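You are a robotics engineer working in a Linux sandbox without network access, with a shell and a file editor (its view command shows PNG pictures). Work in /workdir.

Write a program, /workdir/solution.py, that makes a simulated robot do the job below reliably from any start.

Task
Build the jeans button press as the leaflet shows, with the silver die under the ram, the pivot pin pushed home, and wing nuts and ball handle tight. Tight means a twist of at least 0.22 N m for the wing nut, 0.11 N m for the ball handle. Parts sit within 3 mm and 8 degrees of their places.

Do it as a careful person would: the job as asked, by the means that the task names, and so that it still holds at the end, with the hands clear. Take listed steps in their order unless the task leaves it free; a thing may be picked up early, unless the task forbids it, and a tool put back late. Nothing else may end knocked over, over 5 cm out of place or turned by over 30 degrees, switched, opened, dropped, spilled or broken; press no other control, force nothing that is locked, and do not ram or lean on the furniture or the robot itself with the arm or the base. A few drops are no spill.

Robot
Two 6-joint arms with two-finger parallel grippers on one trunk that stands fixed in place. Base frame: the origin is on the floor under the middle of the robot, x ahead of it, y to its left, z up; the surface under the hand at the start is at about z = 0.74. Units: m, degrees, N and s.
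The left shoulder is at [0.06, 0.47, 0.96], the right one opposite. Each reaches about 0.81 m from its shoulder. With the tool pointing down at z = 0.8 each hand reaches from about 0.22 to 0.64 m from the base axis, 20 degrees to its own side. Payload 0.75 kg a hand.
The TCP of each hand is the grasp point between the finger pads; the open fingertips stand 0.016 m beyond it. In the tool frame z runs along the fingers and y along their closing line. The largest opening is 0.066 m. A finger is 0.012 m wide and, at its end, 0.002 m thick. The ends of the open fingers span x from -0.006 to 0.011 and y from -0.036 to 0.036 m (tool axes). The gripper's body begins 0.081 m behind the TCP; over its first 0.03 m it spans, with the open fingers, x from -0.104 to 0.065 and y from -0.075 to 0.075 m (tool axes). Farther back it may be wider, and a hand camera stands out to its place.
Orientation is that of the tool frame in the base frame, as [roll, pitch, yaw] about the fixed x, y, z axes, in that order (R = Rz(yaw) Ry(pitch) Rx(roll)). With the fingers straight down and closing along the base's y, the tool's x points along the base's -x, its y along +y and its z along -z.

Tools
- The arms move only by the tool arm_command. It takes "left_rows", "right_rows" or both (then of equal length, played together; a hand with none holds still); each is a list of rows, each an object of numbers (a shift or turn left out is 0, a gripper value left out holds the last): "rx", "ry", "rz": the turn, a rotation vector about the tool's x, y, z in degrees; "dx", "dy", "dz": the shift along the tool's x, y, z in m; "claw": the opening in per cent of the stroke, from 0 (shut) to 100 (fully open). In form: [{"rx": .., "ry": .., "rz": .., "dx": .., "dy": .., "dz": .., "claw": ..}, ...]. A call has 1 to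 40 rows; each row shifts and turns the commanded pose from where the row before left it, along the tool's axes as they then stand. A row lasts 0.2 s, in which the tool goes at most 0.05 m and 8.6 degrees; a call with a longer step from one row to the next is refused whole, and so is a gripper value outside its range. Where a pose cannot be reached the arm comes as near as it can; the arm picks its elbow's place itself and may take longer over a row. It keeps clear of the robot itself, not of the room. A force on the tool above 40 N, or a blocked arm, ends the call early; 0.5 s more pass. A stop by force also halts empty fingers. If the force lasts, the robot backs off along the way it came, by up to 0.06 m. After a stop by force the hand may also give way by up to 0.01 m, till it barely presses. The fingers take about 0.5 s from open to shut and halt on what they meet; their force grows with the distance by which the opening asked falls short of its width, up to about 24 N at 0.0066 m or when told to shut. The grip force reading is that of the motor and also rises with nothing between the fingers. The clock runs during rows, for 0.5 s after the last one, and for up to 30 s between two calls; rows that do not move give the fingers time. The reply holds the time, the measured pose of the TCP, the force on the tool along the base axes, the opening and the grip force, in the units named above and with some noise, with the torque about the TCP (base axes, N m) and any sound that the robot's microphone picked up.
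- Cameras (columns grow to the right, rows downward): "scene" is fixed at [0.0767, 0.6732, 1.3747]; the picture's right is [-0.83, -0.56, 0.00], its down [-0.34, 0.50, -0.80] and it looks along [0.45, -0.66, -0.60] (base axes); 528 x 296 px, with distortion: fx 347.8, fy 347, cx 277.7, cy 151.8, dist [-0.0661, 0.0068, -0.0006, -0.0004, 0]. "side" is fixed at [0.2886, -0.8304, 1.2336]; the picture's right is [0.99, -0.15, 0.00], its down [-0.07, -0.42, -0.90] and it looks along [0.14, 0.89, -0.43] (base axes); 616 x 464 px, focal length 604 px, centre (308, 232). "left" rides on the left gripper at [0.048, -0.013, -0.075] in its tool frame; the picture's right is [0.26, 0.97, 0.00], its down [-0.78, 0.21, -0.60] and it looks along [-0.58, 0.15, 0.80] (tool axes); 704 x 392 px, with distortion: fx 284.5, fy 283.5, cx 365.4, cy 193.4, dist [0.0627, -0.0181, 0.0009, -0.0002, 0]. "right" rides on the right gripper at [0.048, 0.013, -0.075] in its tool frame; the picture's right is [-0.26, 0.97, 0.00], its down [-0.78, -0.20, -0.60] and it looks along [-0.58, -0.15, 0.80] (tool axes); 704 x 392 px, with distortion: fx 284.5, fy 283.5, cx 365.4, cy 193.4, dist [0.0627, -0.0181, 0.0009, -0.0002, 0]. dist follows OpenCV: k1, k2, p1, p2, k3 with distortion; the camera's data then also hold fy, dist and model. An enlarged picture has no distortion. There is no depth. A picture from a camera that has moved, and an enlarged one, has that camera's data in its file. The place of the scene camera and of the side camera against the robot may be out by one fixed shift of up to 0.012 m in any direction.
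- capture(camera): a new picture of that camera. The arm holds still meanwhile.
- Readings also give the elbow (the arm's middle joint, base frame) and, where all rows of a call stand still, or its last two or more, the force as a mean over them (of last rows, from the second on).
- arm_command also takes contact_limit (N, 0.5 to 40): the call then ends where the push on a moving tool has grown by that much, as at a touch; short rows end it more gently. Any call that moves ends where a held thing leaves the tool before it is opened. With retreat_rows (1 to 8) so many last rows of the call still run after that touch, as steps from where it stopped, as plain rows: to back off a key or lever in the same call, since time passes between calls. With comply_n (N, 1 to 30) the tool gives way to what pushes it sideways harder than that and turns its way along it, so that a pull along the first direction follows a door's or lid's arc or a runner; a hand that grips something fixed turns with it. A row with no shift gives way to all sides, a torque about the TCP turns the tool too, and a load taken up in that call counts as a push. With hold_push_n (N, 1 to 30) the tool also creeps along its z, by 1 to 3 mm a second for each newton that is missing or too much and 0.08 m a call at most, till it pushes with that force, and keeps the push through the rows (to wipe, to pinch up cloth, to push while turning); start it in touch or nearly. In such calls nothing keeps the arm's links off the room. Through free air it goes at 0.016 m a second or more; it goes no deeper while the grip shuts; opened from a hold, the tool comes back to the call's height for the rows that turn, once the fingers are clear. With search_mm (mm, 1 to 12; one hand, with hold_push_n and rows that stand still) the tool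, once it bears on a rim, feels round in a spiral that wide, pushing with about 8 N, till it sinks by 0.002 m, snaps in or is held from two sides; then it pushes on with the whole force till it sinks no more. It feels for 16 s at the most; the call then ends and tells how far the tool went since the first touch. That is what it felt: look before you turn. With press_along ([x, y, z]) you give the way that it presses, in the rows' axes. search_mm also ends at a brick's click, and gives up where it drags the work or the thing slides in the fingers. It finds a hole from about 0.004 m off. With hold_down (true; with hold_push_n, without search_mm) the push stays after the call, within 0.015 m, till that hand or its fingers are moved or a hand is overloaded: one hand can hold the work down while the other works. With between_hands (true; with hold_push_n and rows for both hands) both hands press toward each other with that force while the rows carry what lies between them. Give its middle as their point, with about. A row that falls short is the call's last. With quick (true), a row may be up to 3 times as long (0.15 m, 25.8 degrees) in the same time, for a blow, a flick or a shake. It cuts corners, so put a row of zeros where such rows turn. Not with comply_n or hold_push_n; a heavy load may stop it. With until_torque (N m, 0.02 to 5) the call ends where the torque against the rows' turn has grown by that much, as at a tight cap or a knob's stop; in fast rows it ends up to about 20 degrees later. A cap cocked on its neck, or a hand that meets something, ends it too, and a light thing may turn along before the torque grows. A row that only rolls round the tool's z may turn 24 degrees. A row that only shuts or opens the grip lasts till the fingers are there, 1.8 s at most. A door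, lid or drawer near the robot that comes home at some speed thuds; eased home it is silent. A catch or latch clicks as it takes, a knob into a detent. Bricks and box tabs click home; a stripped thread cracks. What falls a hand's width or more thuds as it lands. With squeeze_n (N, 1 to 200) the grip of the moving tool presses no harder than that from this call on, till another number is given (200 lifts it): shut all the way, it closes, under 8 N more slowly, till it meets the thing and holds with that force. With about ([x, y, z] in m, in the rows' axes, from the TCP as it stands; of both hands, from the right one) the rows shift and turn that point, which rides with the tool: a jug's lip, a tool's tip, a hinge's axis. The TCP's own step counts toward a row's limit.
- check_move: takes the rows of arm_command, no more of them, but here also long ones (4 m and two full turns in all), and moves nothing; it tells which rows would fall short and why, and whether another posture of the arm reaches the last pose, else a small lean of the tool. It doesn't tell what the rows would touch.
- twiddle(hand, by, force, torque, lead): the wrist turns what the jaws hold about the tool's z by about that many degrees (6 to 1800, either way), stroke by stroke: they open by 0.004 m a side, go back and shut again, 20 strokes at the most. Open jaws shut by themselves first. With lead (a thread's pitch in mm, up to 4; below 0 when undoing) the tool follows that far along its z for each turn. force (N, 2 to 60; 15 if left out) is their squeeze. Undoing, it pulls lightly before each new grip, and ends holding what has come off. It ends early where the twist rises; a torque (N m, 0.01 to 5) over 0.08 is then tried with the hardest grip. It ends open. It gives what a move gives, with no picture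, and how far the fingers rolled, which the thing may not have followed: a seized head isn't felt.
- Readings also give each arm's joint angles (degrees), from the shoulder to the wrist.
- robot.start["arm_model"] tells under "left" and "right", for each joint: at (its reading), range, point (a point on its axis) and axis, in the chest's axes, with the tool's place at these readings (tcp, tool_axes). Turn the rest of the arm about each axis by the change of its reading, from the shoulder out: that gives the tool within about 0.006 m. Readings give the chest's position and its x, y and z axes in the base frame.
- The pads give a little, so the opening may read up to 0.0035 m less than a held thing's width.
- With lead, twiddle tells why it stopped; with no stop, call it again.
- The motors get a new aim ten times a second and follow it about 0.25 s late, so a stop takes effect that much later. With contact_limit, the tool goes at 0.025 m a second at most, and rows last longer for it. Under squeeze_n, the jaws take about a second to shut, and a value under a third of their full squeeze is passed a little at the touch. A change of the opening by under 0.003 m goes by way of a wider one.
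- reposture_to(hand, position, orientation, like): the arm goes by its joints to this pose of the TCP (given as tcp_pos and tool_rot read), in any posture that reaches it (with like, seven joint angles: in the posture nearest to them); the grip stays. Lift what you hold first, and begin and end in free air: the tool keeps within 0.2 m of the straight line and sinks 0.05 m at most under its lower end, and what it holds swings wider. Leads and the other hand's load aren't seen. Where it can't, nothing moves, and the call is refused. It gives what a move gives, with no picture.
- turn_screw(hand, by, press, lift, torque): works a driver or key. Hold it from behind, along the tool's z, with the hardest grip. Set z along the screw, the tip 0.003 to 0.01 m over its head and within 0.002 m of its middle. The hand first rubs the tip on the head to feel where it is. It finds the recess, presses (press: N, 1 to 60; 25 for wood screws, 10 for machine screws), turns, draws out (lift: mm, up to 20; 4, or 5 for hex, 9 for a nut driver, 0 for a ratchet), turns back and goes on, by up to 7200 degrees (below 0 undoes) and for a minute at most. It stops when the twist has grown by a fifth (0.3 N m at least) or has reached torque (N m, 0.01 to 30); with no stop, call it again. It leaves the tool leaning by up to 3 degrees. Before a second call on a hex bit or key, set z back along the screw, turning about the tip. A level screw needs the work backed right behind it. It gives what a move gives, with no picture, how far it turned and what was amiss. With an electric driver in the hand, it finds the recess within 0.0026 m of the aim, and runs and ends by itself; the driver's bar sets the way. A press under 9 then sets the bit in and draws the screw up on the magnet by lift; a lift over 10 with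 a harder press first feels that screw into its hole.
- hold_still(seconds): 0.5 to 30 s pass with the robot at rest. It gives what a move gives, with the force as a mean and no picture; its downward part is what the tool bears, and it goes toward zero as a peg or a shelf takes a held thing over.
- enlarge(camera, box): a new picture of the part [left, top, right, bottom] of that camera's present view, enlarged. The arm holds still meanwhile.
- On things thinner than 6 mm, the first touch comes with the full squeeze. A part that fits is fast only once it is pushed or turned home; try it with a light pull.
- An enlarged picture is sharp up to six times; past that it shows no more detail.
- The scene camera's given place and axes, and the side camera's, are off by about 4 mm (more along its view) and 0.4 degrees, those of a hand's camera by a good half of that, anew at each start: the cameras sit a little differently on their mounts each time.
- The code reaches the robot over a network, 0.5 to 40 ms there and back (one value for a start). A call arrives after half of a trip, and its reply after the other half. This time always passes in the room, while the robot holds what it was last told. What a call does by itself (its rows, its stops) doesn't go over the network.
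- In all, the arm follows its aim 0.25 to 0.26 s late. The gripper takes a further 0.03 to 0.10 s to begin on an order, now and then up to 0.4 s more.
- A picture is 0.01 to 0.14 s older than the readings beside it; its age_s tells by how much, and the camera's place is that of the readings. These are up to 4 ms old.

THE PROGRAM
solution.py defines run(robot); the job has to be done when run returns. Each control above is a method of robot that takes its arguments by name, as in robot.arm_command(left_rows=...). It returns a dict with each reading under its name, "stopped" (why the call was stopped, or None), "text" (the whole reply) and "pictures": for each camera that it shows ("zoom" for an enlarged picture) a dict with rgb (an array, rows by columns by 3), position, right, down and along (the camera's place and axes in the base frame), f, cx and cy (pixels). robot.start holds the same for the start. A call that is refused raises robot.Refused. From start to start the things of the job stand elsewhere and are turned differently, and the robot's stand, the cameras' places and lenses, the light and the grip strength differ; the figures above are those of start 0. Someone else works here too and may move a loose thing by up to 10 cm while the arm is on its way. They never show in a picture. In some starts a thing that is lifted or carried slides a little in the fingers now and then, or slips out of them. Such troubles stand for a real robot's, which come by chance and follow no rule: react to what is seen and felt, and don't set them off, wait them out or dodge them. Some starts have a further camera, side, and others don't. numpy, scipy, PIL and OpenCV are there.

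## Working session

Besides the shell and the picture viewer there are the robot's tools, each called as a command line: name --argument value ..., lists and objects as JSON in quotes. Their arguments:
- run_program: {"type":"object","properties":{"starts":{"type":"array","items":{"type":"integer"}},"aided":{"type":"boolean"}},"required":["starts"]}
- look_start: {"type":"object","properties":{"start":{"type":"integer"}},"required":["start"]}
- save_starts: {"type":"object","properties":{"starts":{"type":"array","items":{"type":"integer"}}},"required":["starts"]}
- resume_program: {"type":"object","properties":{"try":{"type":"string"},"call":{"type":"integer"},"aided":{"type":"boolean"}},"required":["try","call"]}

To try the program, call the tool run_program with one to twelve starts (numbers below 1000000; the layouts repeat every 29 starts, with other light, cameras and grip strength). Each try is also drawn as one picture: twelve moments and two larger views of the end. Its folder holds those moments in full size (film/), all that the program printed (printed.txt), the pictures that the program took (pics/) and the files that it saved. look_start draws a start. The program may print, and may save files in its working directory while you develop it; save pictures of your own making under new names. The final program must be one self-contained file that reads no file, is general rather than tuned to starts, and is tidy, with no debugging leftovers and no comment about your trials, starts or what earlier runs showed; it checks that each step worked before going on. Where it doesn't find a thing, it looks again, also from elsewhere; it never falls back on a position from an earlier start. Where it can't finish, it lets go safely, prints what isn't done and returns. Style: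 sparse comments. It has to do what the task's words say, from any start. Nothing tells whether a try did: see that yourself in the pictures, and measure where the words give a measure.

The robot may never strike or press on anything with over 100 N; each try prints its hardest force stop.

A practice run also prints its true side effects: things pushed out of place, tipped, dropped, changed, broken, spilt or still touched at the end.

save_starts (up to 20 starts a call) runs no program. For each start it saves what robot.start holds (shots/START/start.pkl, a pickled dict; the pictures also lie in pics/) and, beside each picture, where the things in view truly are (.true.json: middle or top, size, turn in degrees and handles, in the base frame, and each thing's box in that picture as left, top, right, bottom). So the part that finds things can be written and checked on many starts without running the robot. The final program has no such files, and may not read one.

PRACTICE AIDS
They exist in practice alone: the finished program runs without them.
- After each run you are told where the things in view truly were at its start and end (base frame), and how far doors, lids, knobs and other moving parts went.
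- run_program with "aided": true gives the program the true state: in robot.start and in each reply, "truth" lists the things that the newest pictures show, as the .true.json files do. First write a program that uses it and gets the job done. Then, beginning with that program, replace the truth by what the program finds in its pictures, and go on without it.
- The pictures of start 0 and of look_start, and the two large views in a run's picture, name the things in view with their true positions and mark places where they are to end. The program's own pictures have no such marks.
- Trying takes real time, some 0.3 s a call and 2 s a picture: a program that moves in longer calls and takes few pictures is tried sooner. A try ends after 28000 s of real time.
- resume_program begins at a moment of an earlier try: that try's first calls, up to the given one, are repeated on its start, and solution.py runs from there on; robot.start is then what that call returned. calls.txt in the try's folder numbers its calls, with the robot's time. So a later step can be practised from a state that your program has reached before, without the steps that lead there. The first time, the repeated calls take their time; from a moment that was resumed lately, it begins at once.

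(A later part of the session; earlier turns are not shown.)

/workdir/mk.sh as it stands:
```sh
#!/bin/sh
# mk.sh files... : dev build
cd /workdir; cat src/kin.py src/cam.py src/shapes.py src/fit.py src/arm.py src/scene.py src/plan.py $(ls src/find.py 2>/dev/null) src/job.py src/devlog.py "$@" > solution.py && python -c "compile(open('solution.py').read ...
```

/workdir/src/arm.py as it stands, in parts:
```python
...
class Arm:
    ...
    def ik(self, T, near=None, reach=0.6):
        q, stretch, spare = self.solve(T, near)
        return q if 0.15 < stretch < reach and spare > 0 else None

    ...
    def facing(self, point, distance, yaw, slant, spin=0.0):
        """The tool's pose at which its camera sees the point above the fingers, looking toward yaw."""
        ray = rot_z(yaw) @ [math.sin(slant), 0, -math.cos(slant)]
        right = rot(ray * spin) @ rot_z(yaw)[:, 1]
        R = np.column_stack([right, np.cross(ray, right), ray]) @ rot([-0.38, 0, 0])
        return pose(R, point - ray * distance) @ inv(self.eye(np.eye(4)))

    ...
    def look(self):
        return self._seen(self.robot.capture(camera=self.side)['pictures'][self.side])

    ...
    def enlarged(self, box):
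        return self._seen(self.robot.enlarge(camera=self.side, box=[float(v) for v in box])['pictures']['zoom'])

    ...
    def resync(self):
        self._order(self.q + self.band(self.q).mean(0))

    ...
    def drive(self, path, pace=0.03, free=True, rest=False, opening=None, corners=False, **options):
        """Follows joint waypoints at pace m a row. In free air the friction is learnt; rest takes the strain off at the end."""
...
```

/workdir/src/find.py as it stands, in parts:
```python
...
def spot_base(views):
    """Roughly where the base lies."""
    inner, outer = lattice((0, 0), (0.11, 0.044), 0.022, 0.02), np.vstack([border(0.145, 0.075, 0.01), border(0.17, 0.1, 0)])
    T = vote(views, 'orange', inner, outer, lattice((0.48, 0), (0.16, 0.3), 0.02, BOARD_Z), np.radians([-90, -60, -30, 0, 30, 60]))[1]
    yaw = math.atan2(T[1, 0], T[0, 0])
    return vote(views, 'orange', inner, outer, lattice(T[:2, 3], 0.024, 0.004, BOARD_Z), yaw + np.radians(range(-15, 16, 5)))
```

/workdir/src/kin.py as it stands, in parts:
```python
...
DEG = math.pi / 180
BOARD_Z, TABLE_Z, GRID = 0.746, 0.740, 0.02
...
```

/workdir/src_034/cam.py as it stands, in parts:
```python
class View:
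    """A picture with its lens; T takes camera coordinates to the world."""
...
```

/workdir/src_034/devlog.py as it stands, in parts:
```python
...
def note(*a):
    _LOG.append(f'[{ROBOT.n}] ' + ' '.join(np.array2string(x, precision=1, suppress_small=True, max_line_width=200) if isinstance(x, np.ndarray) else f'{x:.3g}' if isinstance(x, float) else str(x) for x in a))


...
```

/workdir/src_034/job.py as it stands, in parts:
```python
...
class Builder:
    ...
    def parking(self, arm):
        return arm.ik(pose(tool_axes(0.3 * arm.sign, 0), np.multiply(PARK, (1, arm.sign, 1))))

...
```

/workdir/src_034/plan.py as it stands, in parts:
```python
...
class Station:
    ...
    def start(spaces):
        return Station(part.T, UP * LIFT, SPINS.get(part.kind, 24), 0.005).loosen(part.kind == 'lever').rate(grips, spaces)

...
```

View /workdir/tmp/m.png

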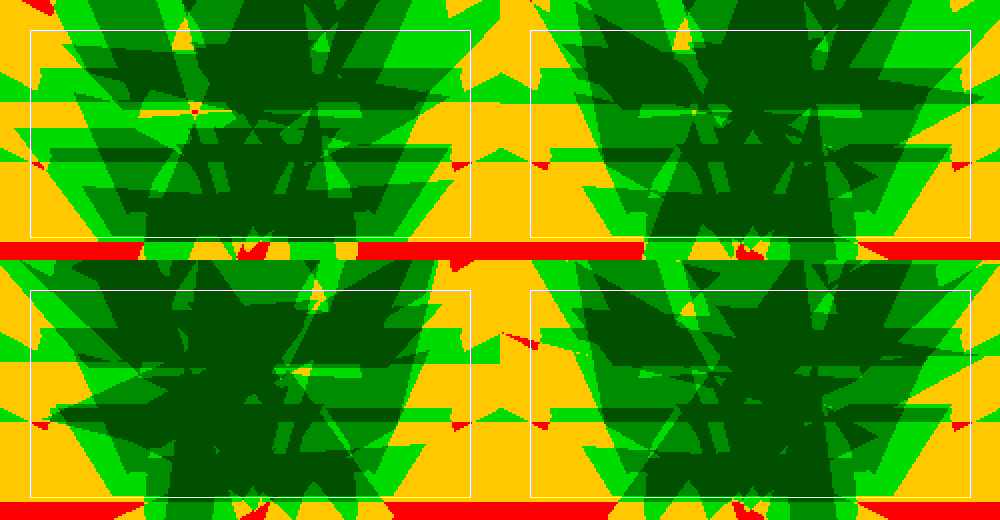

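```bash
cd /workdir && python c0.py "[(-.18,.34,0),(-.05,.38,0),(.1,.33,0),(.1,.08,0),(-.18,.06,0),(-.12,.24,100),(-.02,.22,-110)]" "[(20,0,372,196),(332,0,684,196)]"
```

```text
(0.479, -0.02) [(12, 0, 0.31), (12, 0, 0.31), (12, 0, 0.31), (28, 15, 0.35), (12, 0, 0.31), (12, 0, 0.35), (12, 0, 0.35), (12, 0, 0.31), (12, 0, 0.31), (12, 0, 0.31), (28, 0, 0.35), (12, 0, 0.31), (12, 0, 0.35), (12, 0, 0.35)]
(0.529, -0.07) [(12, 0, 0.31), (12, 0, 0.31), (28, 0, 0.35), (36, 30, 0.35), (20, 0, 0.35), (12, 0, 0.35), (12, 0, 0.35), (12, 0, 0.31), (12, 0, 0.31), (20, 0, 0.35), (28, 0, 0.35), (12, 0, 0.31), (12, 0, 0.35), (12, 0, 0.35)]
(0.479, 0.13) [(12, 0, 0.31), (12, 0, 0.31), (12, 0, 0.31), (20, 0, 0.35), (12, 0, 0.31), (12, 0, 0.35), (12, 0, 0.35), (12, 0, 0.31), (12, 0, 0.31), (20, 0, 0.35), (36, 30, 0.35), (28, 15, 0.35), (12, 0, 0.35), (12, 0, 0.35)]
(0.429, -0.12) [(12, 0, 0.31), (12, 0, 0.31), (12, 0, 0.31), (36, 15, 0.35), (20, 15, 0.35), (12, 0, 0.35), (12, 0, 0.35), (12, 0, 0.31), (12, 0, 0.31), (12, 0, 0.31), (12, 0, 0.31), (12, 0, 0.31), (12, 0, 0.35), (12, 0, 0.35)]
```

View /workdir/tmp/m.png

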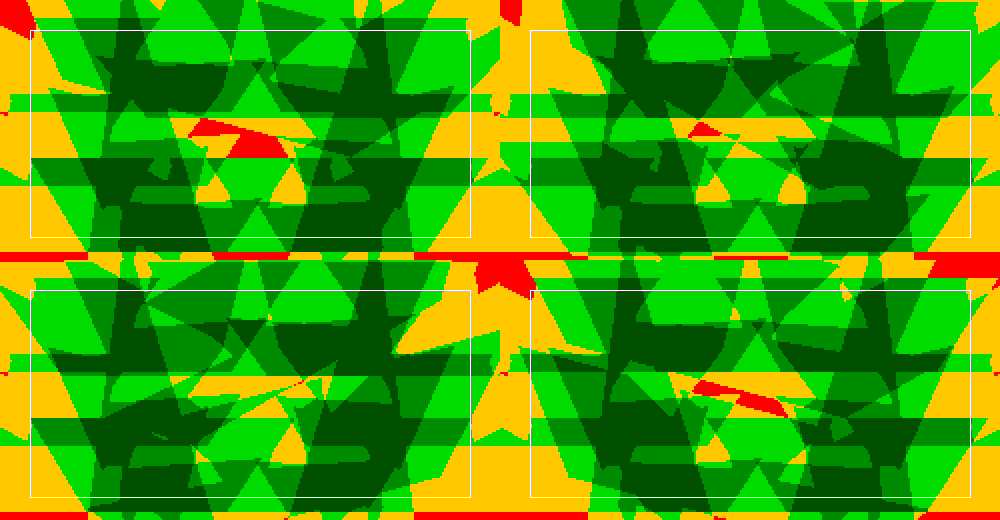

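```bash
cd /workdir && cat > exp/e27.py <<'E'

SURVEY = ((-0.18, 0.34, 0), (-0.05, 0.38, 0), (0.1, 0.33, 0), (0.1, 0.07, 0), (-0.16, 0.04, 0), (-0.08, 0.12, 100), (-0.02, 0.2, -110))
HALVES = ((20, 0, 372, 196), (332, 0, 684, 196))

def survey_pose(arm, x, y, spin):
    point = np.array([x, y, BOARD_Z])
    for slant, yaw, distance in itertools.product((12, 20, 28, 36, 44), (0, 15, 30), (0.31, 0.35, 0.39)):
        T = arm.facing(point, distance, -yaw * DEG * arm.sign, slant * DEG, spin * DEG * arm.sign)
        q = arm.ik(T, reach=0.58)
        if q is not None and T[2, 3] > 0.97:
            return q

def main(robot):
    b = Builder(robot)
    for arm in b.arms:
        arm.resync()
        arm.drive([b.parking(arm)]); arm.parked = True
    views = [View(p) for p in list(robot.start['pictures'].values()) + [robot.capture(camera='scene')['pictures']['scene']]]
    score, T = spot_base(views); c = T[:3, 3]
    note(score, c)
    for arm in b.arms:
        for x, y, spin in SURVEY:
            q = survey_pose(arm, c[0] + x, c[1] + y * arm.sign, spin)
            if q is None: continue
            arm.drive([q], pace=0.045, rest=True)
            arm.look(); [arm.enlarged(h) for h in HALVES]
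        arm.drive([b.parking(arm)], pace=0.045)
E
./mk.sh exp/e27.py
```

```text
(no output)
```

run_program --starts '[5,6,7,8,9,10,11,13,14,15,17,18]' --aided true

```text
start 5: the program ran to its end; ended at 63 s after 65 calls; force stops 0; side effects: none; picture: runs/035_start5/film.png
truly, at the start (base frame, m): press frame middle [0.537, -0.362, 0.831], turned -81.0 degrees; washer middle [0.322, -0.025, 0.755], turned -90.0 degrees; washer middle [0.322, -0.075, 0.755], turned -90.0 degrees; button die middle [0.286, -0.106, 0.759], turned 83.0 degrees; rivet die middle [0.599, 0.126, 0.755], turned -11.0 degrees; eyelet die middle [0.59, 0.039, 0.759], turned -19.0 degrees; return spring middle [0.508, 0.035, 0.759], turned -130.0 degrees; press ram middle [0.517, 0.083, 0.789], turned -55.0 degrees; press lever middle [0.372, -0.041, 0.756], turned -106.0 degrees; pivot pin middle [0.378, -0.31, 0.754], turned -90.0 degrees; wing nut middle [0.429, 0.103, 0.755], turned 137.0 degrees; wing nut middle [0.28, -0.065, 0.755], turned -18.0 degrees; ball handle middle [0.36, -0.263, 0.763], turned 4.0 degrees; press base middle [0.479, -0.12, 0.765], turned -90.0 degrees
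truly, at the end (base frame, m): press frame middle [0.537, -0.362, 0.831], turned -81.0 degrees; washer middle [0.322, -0.025, 0.755], turned -90.0 degrees; washer middle [0.322, -0.075, 0.755], turned -90.0 degrees; button die middle [0.286, -0.106, 0.759], turned 83.0 degrees; rivet die middle [0.599, 0.126, 0.755], turned -11.0 degrees; eyelet die middle [0.59, 0.039, 0.759], turned -19.0 degrees; return spring middle [0.508, 0.035, 0.759], turned -130.0 degrees; press ram middle [0.517, 0.083, 0.789], turned -55.0 degrees; press lever middle [0.372, -0.041, 0.756], turned -106.0 degrees; pivot pin middle [0.378, -0.31, 0.754], turned -90.0 degrees; wing nut middle [0.429, 0.103, 0.755], turned 137.0 degrees; wing nut middle [0.28, -0.065, 0.755], turned -18.0 degrees; ball handle middle [0.36, -0.263, 0.763], turned 4.0 degrees

start 6: the program ran to its end; ended at 66 s after 65 calls; force stops 0; side effects: none; picture: runs/035_start6/film.png
truly, at the start (base frame, m): press frame middle [0.633, -0.218, 0.831], turned 99.0 degrees; washer middle [0.372, 0.125, 0.755], turned -90.0 degrees; washer middle [0.372, 0.075, 0.755], turned -90.0 degrees; button die middle [0.388, 0.393, 0.751], turned 180.0 degrees; rivet die middle [0.525, 0.24, 0.759], turned -104.0 degrees; eyelet die middle [0.659, 0.278, 0.759], turned 78.0 degrees; return spring middle [0.376, 0.291, 0.759], turned 113.0 degrees; press ram middle [0.33, 0.251, 0.789], turned -64.0 degrees; press lever middle [0.448, 0.104, 0.756], turned -92.0 degrees; pivot pin middle [0.428, -0.16, 0.754], turned -90.0 degrees; wing nut middle [0.344, -0.144, 0.755], turned 96.0 degrees; wing nut middle [0.547, -0.381, 0.749], turned -101.0 degrees; ball handle middle [0.538, -0.163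, 0.763], turned 39.0 degrees; press base middle [0.529, 0.03, 0.765], turned -90.0 degrees; grey project board middle [0.532, 0.03, 0.758], turned -90.0 degrees
truly, at the end (base frame, m): press frame middle [0.633, -0.218, 0.831], turned 99.0 degrees; washer middle [0.372, 0.125, 0.755], turned -90.0 degrees; washer middle [0.372, 0.075, 0.755], turned -90.0 degrees; button die middle [0.388, 0.393, 0.751], turned 180.0 degrees; rivet die middle [0.525, 0.24, 0.759], turned -104.0 degrees; eyelet die middle [0.659, 0.278, 0.759], turned 78.0 degrees; return spring middle [0.376, 0.291, 0.759], turned 113.0 degrees; press ram middle [0.33, 0.251, 0.789], turned -64.0 degrees; press lever middle [0.448, 0.104, 0.756], turned -92.0 degrees; pivot pin middle [0.428, -0.16, 0.754], turned -90.0 degrees; wing nut middle [0.344, -0.144, 0.755], turned 96.0 degrees; wing nut middle [0.547, -0.381, 0.749], turned -101.0 degrees; ball handle middle [0.538, -0.163, 0.763], turned 39.0 degrees

start 7: the program ran to its end; ended at 68 s after 65 calls; force stops 0; side effects: none; picture: runs/035_start7/film.png
truly, at the start (base frame, m): press frame middle [0.475, -0.242, 0.831], turned 151.0 degrees; washer middle [0.272, 0.175, 0.755], turned -90.0 degrees; button die middle [0.46, 0.243, 0.759], turned -143.0 degrees; rivet die middle [0.289, 0.383, 0.759], turned 171.0 degrees; eyelet die middle [0.559, 0.313, 0.759], turned 77.0 degrees; return spring middle [0.605, 0.268, 0.759], turned -88.0 degrees; press ram middle [0.577, 0.11, 0.789], turned 12.0 degrees; press lever middle [0.458, -0.071, 0.756], turned -178.0 degrees; pivot pin middle [0.328, -0.11, 0.754], turned -90.0 degrees; wing nut middle [0.362, 0.244, 0.755], turned -54.0 degrees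; wing nut middle [0.568, -0.008, 0.755], turned 127.0 degrees; ball handle middle [0.314, -0.31, 0.757], turned 38.0 degrees; press base middle [0.429, 0.08, 0.765], turned -90.0 degrees; grey project board middle [0.432, 0.08, 0.758], turned -90.0 degrees; button press leaflet middle [0.773, 0.079, 0.873], turned -94.0 degrees
truly, at the end (base frame, m): press frame middle [0.475, -0.242, 0.831], turned 151.0 degrees; washer middle [0.272, 0.175, 0.755], turned -90.0 degrees; button die middle [0.46, 0.243, 0.759], turned -143.0 degrees; rivet die middle [0.289, 0.383, 0.759], turned 171.0 degrees; eyelet die middle [0.559, 0.313, 0.759], turned 77.0 degrees; return spring middle [0.605, 0.268, 0.759], turned -88.0 degrees; press ram middle [0.577, 0.11, 0.789], turned 12.0 degrees; press lever middle [0.458, -0.071, 0.756], turned -178.0 degrees; pivot pin middle [0.328, -0.11, 0.754], turned -90.0 degrees; wing nut middle [0.362, 0.244, 0.755], turned -54.0 degrees; wing nut middle [0.568, -0.008, 0.755], turned 127.0 degrees; ball handle middle [0.314, -0.31, 0.757], turned 38.0 degrees

start 8: the program ran to its end; ended at 66 s after 65 calls; force stops 0; side effects: none; picture: runs/035_start8/film.png
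truly, at the start (base frame, m): press frame middle [0.557, -0.351, 0.829], turned 26.0 degrees; washer middle [0.322, 0.125, 0.755], turned -90.0 degrees; washer middle [0.322, 0.075, 0.755], turned -90.0 degrees; button die middle [0.612, 0.085, 0.759], turned 177.0 degrees; rivet die middle [0.316, 0.225, 0.759], turned 114.0 degrees; eyelet die middle [0.598, 0.291, 0.759], turned -51.0 degrees; return spring middle [0.372, 0.369, 0.759], turned 37.0 degrees; press ram middle [0.598, 0.184, 0.789], turned -141.0 degrees; press lever middle [0.528, -0.144, 0.756], turned -179.0 degrees; pivot pin middle [0.378, -0.16, 0.754], turned -90.0 degrees; wing nut middle [0.339, -0.305, 0.755], turned -163.0 degrees; wing nut middle [0.574, -0.1, 0.755], turned -95.0 degrees; ball handle middle [0.284, -0.406, 0.755], turned 41.0 degrees; press base middle [0.479, 0.03, 0.765], turned -90.0 degrees; grey project board middle [0.482, 0.03, 0.758], turned -90.0 degrees
truly, at the end (base frame, m): press frame middle [0.557, -0.351, 0.829], turned 26.0 degrees; washer middle [0.322, 0.125, 0.755], turned -90.0 degrees; washer middle [0.322, 0.075, 0.755], turned -90.0 degrees; button die middle [0.612, 0.085, 0.759], turned 177.0 degrees; rivet die middle [0.316, 0.225, 0.759], turned 114.0 degrees; eyelet die middle [0.598, 0.291, 0.759], turned -51.0 degrees; return spring middle [0.372, 0.369, 0.759], turned 37.0 degrees; press ram middle [0.598, 0.184, 0.789], turned -141.0 degrees; press lever middle [0.528, -0.144, 0.756], turned -179.0 degrees; pivot pin middle [0.378, -0.16, 0.754], turned -90.0 degrees; wing nut middle [0.339, -0.305, 0.755], turned -163.0 degrees; wing nut middle [0.574, -0.1, 0.755], turned -95.0 degrees; ball handle middle [0.284, -0.406, 0.755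], turned 41.0 degrees

start 9: the program ran to its end; ended at 66 s after 65 calls; force stops 0; side effects: none; picture: runs/035_start9/film.png
truly, at the start (base frame, m): press frame middle [0.46, -0.392, 0.831], turned 89.0 degrees; washer middle [0.372, 0.025, 0.755], turned -90.0 degrees; washer middle [0.372, -0.025, 0.755], turned -90.0 degrees; button die middle [0.373, 0.232, 0.759], turned 164.0 degrees; rivet die middle [0.327, 0.193, 0.759], turned 31.0 degrees; eyelet die middle [0.567, 0.297, 0.749], turned -1.0 degrees; return spring middle [0.518, 0.152, 0.759], turned -121.0 degrees; press ram middle [0.633, 0.166, 0.789], turned 14.0 degrees; press lever middle [0.435, -0.05, 0.756], turned -76.0 degrees; pivot pin middle [0.428, -0.26, 0.754], turned -90.0 degrees; wing nut middle [0.614, 0.023, 0.755], turned -118.0 degrees; wing nut middle [0.602, -0.38, 0.755], turned -115.0 degrees; ball handle middle [0.355, -0.28, 0.763], turned -118.0 degrees; press base middle [0.529, -0.07, 0.765], turned -90.0 degrees; grey project board middle [0.532, -0.07, 0.758], turned -90.0 degrees
truly, at the end (base frame, m): press frame middle [0.46, -0.392, 0.831], turned 89.0 degrees; washer middle [0.372, 0.025, 0.755], turned -90.0 degrees; washer middle [0.372, -0.025, 0.755], turned -90.0 degrees; button die middle [0.373, 0.232, 0.759], turned 164.0 degrees; rivet die middle [0.327, 0.193, 0.759], turned 31.0 degrees; eyelet die middle [0.567, 0.297, 0.749], turned -1.0 degrees; return spring middle [0.518, 0.152, 0.759], turned -121.0 degrees; press ram middle [0.633, 0.166, 0.789], turned 14.0 degrees; press lever middle [0.435, -0.05, 0.756], turned -76.0 degrees; pivot pin middle [0.428, -0.26, 0.754], turned -90.0 degrees; wing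 nut middle [0.614, 0.023, 0.755], turned -118.0 degrees; wing nut middle [0.602, -0.38, 0.755], turned -115.0 degrees; ball handle middle [0.355, -0.28, 0.763], turned -118.0 degrees

start 10: the program ran to its end; ended at 66 s after 65 calls; force stops 0; side effects: none; picture: runs/035_start10/film.png
truly, at the start (base frame, m): press frame middle [0.609, -0.122, 0.831], turned 71.0 degrees; washer middle [0.322, 0.125, 0.755], turned -90.0 degrees; washer middle [0.322, 0.075, 0.755], turned -90.0 degrees; button die middle [0.28, 0.294, 0.759], turned -145.0 degrees; rivet die middle [0.586, 0.157, 0.759], turned 179.0 degrees; eyelet die middle [0.466, 0.183, 0.759], turned -21.0 degrees; return spring middle [0.413, 0.34, 0.759], turned 52.0 degrees; press ram middle [0.617, 0.324, 0.789], turned -112.0 degrees; press lever middle [0.384, 0.028, 0.756], turned -90.0 degrees; pivot pin middle [0.378, -0.16, 0.754], turned -90.0 degrees; wing nut middle [0.294, 0.223, 0.755], turned 168.0 degrees; wing nut middle [0.468, -0.147, 0.755], turned 175.0 degrees; ball handle middle [0.572, -0.368, 0.757], turned 104.0 degrees; press base middle [0.479, 0.03, 0.765], turned -90.0 degrees; grey project board middle [0.482, 0.03, 0.758], turned -90.0 degrees
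truly, at the end (base frame, m): press frame middle [0.609, -0.122, 0.831], turned 71.0 degrees; washer middle [0.322, 0.125, 0.755], turned -90.0 degrees; washer middle [0.322, 0.075, 0.755], turned -90.0 degrees; button die middle [0.28, 0.294, 0.759], turned -145.0 degrees; rivet die middle [0.586, 0.157, 0.759], turned 179.0 degrees; eyelet die middle [0.466, 0.183, 0.759], turned -21.0 degrees; return spring middle [0.413, 0.34, 0.759], turned 52.0 degrees; press ram middle [0.617, 0.324, 0.789], turned -112.0 degrees; press lever middle [0.384, 0.028, 0.756], turned -90.0 degrees; pivot pin middle [0.378, -0.16, 0.754], turned -90.0 degrees; wing nut middle [0.294, 0.223, 0.755], turned 168.0 degrees; wing nut middle [0.468, -0.147, 0.755], turned 175.0 degrees; ball handle middle [0.572, -0.368, 0.757], turned 104.0 degrees

start 11: the program ran to its end; ended at 68 s after 65 calls; force stops 0; side effects: none; picture: runs/035_start11/film.png
truly, at the start (base frame, m): press frame middle [0.449, -0.447, 0.831], turned -162.0 degrees; washer middle [0.322, -0.025, 0.755], turned -90.0 degrees; washer middle [0.322, -0.075, 0.755], turned -90.0 degrees; button die middle [0.426, 0.191, 0.757], turned -1.0 degrees; rivet die middle [0.372, 0.04, 0.759], turned -29.0 degrees; eyelet die middle [0.548, 0.23, 0.753], turned -140.0 degrees; return spring middle [0.604, -0.062, 0.759], turned -111.0 degrees; press ram middle [0.324, 0.144, 0.789], turned 67.0 degrees; press lever middle [0.351, -0.088, 0.756], turned -90.0 degrees; pivot pin middle [0.378, -0.31, 0.754], turned -90.0 degrees; wing nut middle [0.283, -0.175, 0.755], turned -115.0 degrees; wing nut middle [0.289, -0.004, 0.755], turned -78.0 degrees; ball handle middle [0.307,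 -0.279, 0.763], turned 1.0 degrees; press base middle [0.479, -0.12, 0.765], turned -90.0 degrees; grey project board middle [0.482, -0.12, 0.758], turned -90.0 degrees
truly, at the end (base frame, m): press frame middle [0.449, -0.447, 0.831], turned -162.0 degrees; washer middle [0.322, -0.025, 0.755], turned -90.0 degrees; washer middle [0.322, -0.075, 0.755], turned -90.0 degrees; button die middle [0.426, 0.191, 0.757], turned -1.0 degrees; rivet die middle [0.372, 0.04, 0.759], turned -29.0 degrees; eyelet die middle [0.548, 0.23, 0.753], turned -140.0 degrees; return spring middle [0.604, -0.062, 0.759], turned -111.0 degrees; press ram middle [0.324, 0.144, 0.789], turned 67.0 degrees; press lever middle [0.351, -0.088, 0.756], turned -90.0 degrees; pivot pin middle [0.378, -0.31, 0.754], turned -90.0 degrees; wing nut middle [0.283, -0.175, 0.755], turned -115.0 degrees; wing nut middle [0.289, -0.004, 0.755], turned -78.0 degrees; ball handle middle [0.307, -0.279, 0.763], turned 1.0 degrees

start 13: the program ran to its end; ended at 70 s after 65 calls; force stops 0; side effects: none; picture: runs/035_start13/film.png
truly, at the start (base frame, m): press frame middle [0.591, -0.372, 0.831], turned -92.0 degrees; washer middle [0.322, -0.025, 0.755], turned -90.0 degrees; washer middle [0.322, -0.075, 0.755], turned -90.0 degrees; button die middle [0.396, 0.01, 0.759], turned 26.0 degrees; rivet die middle [0.383, 0.089, 0.759], turned 146.0 degrees; eyelet die middle [0.531, 0.245, 0.753], turned 112.0 degrees; return spring middle [0.581, 0.168, 0.759], turned -15.0 degrees; press ram middle [0.409, 0.267, 0.749], turned -1.0 degrees; press lever middle [0.384, -0.122, 0.756], turned -90.0 degrees; pivot pin middle [0.378, -0.31, 0.754], turned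 -90.0 degrees; wing nut middle [0.536, 0.116, 0.755], turned 176.0 degrees; wing nut middle [0.3, -0.296, 0.755], turned -42.0 degrees; ball handle middle [0.31, -0.205, 0.763], turned 41.0 degrees; press base middle [0.479, -0.12, 0.765], turned -90.0 degrees; grey project board middle [0.482, -0.12, 0.758], turned -90.0 degrees
truly, at the end (base frame, m): press frame middle [0.591, -0.372, 0.831], turned -92.0 degrees; washer middle [0.322, -0.025, 0.755], turned -90.0 degrees; washer middle [0.322, -0.075, 0.755], turned -90.0 degrees; button die middle [0.396, 0.01, 0.759], turned 26.0 degrees; rivet die middle [0.383, 0.089, 0.759], turned 146.0 degrees; eyelet die middle [0.531, 0.245, 0.753], turned 112.0 degrees; return spring middle [0.581, 0.168, 0.759], turned -15.0 degrees; press ram middle [0.409, 0.267, 0.749], turned -1.0 degrees; press lever middle [0.384, -0.122, 0.756], turned -90.0 degrees; pivot pin middle [0.378, -0.31, 0.754], turned -90.0 degrees; wing nut middle [0.536, 0.116, 0.755], turned 176.0 degrees; wing nut middle [0.3, -0.296, 0.755], turned -42.0 degrees; ball handle middle [0.31, -0.205, 0.763], turned 41.0 degrees

start 14: the program ran to its end; ended at 68 s after 65 calls; force stops 0; side effects: none; picture: runs/035_start14/film.png
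truly, at the start (base frame, m): press frame middle [0.591, -0.33, 0.83], turned 125.0 degrees; washer middle [0.322, 0.125, 0.755], turned -90.0 degrees; washer middle [0.322, 0.075, 0.755], turned -90.0 degrees; button die middle [0.58, 0.314, 0.759], turned -42.0 degrees; rivet die middle [0.644, 0.3, 0.759], turned -110.0 degrees; eyelet die middle [0.646, 0.257, 0.759], turned -66.0 degrees; return spring middle [0.616, 0.18, 0.759], turned 24.0 degrees; press ram middle [0.391, 0.435, 0.783], turned -54.0 degrees; press lever middle [0.369, 0.159, 0.756], turned -102.0 degrees; pivot pin middle [0.378, -0.16, 0.754], turned -90.0 degrees; wing nut middle [0.385, -0.198, 0.755], turned 158.0 degrees; wing nut middle [0.372, -0.022, 0.755], turned 171.0 degrees; ball handle middle [0.305, -0.172, 0.763], turned -126.0 degrees; press base middle [0.479, 0.03, 0.765], turned -90.0 degrees; grey project board middle [0.482, 0.03, 0.758], turned -90.0 degrees
truly, at the end (base frame, m): press frame middle [0.591, -0.33, 0.83], turned 125.0 degrees; washer middle [0.322, 0.125, 0.755], turned -90.0 degrees; washer middle [0.322, 0.075, 0.755], turned -90.0 degrees; button die middle [0.58, 0.314, 0.759], turned -42.0 degrees; rivet die middle [0.644, 0.3, 0.759], turned -110.0 degrees; eyelet die middle [0.646, 0.257, 0.759], turned -66.0 degrees; return spring middle [0.616, 0.18, 0.759], turned 24.0 degrees; press ram middle [0.391, 0.435, 0.783], turned -54.0 degrees; press lever middle [0.369, 0.159, 0.756], turned -102.0 degrees; pivot pin middle [0.378, -0.16, 0.754], turned -90.0 degrees; wing nut middle [0.385, -0.198, 0.755], turned 158.0 degrees; wing nut middle [0.372, -0.022, 0.755], turned 171.0 degrees; ball handle middle [0.305, -0.172, 0.763], turned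 -126.0 degrees

start 15: the program ran to its end; ended at 68 s after 65 calls; force stops 0; side effects: none; picture: runs/035_start15/film.png
truly, at the start (base frame, m): press frame middle [0.514, -0.255, 0.829], turned 88.0 degrees; washer middle [0.322, 0.225, 0.755], turned -90.0 degrees; washer middle [0.322, 0.175, 0.755], turned -90.0 degrees; button die middle [0.648, 0.213, 0.759], turned -38.0 degrees; rivet die middle [0.571, 0.19, 0.759], turned -1.0 degrees; eyelet die middle [0.656, 0.265, 0.759], turned -24.0 degrees; return spring middle [0.402, 0.347, 0.759], turned 155.0 degrees; press ram middle [0.485, 0.353, 0.789], turned 24.0 degrees; press lever middle [0.284, 0.062, 0.756], turned 90.0 degrees; pivot pin middle [0.378, -0.06, 0.754], turned -90.0 degrees; wing nut middle [0.303, -0.232, 0.746], turned 175.0 degrees; wing nut middle [0.273, 0.214, 0.755], turned 59.0 degrees; ball handle middle [0.313, -0.091, 0.763], turned -61.0 degrees; press base middle [0.479, 0.13, 0.765], turned -90.0 degrees; grey project board middle [0.482, 0.13, 0.758], turned -90.0 degrees
truly, at the end (base frame, m): press frame middle [0.514, -0.255, 0.829], turned 88.0 degrees; washer middle [0.322, 0.225, 0.755], turned -90.0 degrees; washer middle [0.322, 0.175, 0.755], turned -90.0 degrees; button die middle [0.648, 0.213, 0.759], turned -38.0 degrees; rivet die middle [0.571, 0.19, 0.759], turned -1.0 degrees; eyelet die middle [0.656, 0.265, 0.759], turned -24.0 degrees; return spring middle [0.402, 0.347, 0.759], turned 155.0 degrees; press ram middle [0.485, 0.353, 0.789], turned 24.0 degrees; press lever middle [0.284, 0.062, 0.756], turned 90.0 degrees; pivot pin middle [0.378, -0.06, 0.754], turned -90.0 degrees; wing nut middle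 [0.303, -0.232, 0.746], turned 175.0 degrees; wing nut middle [0.273, 0.214, 0.755], turned 59.0 degrees; ball handle middle [0.313, -0.091, 0.763], turned -61.0 degrees

start 17: the program ran to its end; ended at 68 s after 65 calls; force stops 0; side effects: none; picture: runs/035_start17/film.png
truly, at the start (base frame, m): press frame middle [0.416, -0.494, 0.829], turned -169.0 degrees; washer middle [0.272, -0.025, 0.755], turned -90.0 degrees; washer middle [0.272, -0.075, 0.755], turned -90.0 degrees; button die middle [0.456, 0.192, 0.759], turned 172.0 degrees; rivet die middle [0.508, 0.143, 0.755], turned -88.0 degrees; eyelet die middle [0.528, 0.011, 0.759], turned 33.0 degrees; return spring middle [0.364, 0.079, 0.759], turned 153.0 degrees; press ram middle [0.592, -0.101, 0.789], turned -179.0 degrees; press lever middle [0.334, -0.122, 0.756], turned -90.0 degrees; pivot pin middle [0.328, -0.31, 0.754], turned -90.0 degrees; wing nut middle [0.531, -0.187, 0.755], turned 17.0 degrees; wing nut middle [0.515, -0.242, 0.755], turned 154.0 degrees; ball handle middle [0.443, -0.337, 0.763], turned 44.0 degrees; press base middle [0.429, -0.12, 0.765], turned -90.0 degrees; grey project board middle [0.432, -0.12, 0.758], turned -90.0 degrees
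truly, at the end (base frame, m): press frame middle [0.416, -0.494, 0.829], turned -169.0 degrees; washer middle [0.272, -0.025, 0.755], turned -90.0 degrees; washer middle [0.272, -0.075, 0.755], turned -90.0 degrees; button die middle [0.456, 0.192, 0.759], turned 172.0 degrees; rivet die middle [0.508, 0.143, 0.755], turned -88.0 degrees; eyelet die middle [0.528, 0.011, 0.759], turned 33.0 degrees; return spring middle [0.364, 0.079, 0.759], turned 153.0 degrees; press ram middle [0.592, -0.101, 0.789], turned -179.0 degrees; press lever middle [0.334, -0.122, 0.756], turned -90.0 degrees; pivot pin middle [0.328, -0.31, 0.754], turned -90.0 degrees; wing nut middle [0.531, -0.187, 0.755], turned 17.0 degrees; wing nut middle [0.515, -0.242, 0.755], turned 154.0 degrees; ball handle middle [0.443, -0.337, 0.763], turned 44.0 degrees

start 18: the program ran to its end; ended at 65 s after 65 calls; force stops 0; side effects: none; picture: runs/035_start18/film.png
truly, at the start (base frame, m): press frame middle [0.466, -0.41, 0.829], turned 116.0 degrees; washer middle [0.372, 0.075, 0.755], turned -90.0 degrees; washer middle [0.372, 0.025, 0.755], turned -90.0 degrees; button die middle [0.615, 0.221, 0.759], turned 12.0 degrees; rivet die middle [0.707, 0.144, 0.759], turned 95.0 degrees; eyelet die middle [0.538, 0.33, 0.753], turned 35.0 degrees; return spring middle [0.395, -0.147, 0.759], turned 139.0 degrees; press ram middle [0.633, 0.096, 0.789], turned 162.0 degrees; press lever middle [0.63, -0.193, 0.756], turned 159.0 degrees; pivot pin middle [0.428, -0.21, 0.754], turned -90.0 degrees; wing nut middle [0.386, -0.018, 0.755], turned -97.0 degrees; wing nut middle [0.422, 0.114, 0.755], turned -82.0 degrees; ball handle middle [0.341, -0.249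, 0.763], turned 123.0 degrees; press base middle [0.529, -0.02, 0.765], turned -90.0 degrees; grey project board middle [0.532, -0.02, 0.758], turned -90.0 degrees
truly, at the end (base frame, m): press frame middle [0.466, -0.41, 0.829], turned 116.0 degrees; washer middle [0.372, 0.075, 0.755], turned -90.0 degrees; washer middle [0.372, 0.025, 0.755], turned -90.0 degrees; button die middle [0.615, 0.221, 0.759], turned 12.0 degrees; rivet die middle [0.707, 0.144, 0.759], turned 95.0 degrees; eyelet die middle [0.538, 0.33, 0.753], turned 35.0 degrees; return spring middle [0.395, -0.147, 0.759], turned 139.0 degrees; press ram middle [0.633, 0.096, 0.789], turned 162.0 degrees; press lever middle [0.63, -0.193, 0.756], turned 159.0 degrees; pivot pin middle [0.428, -0.21, 0.754], turned -90.0 degrees; wing nut middle [0.386, -0.018, 0.755], turned -97.0 degrees; wing nut middle [0.422, 0.114, 0.755], turned -82.0 degrees; ball handle middle [0.341, -0.249, 0.763], turned 123.0 degrees
```

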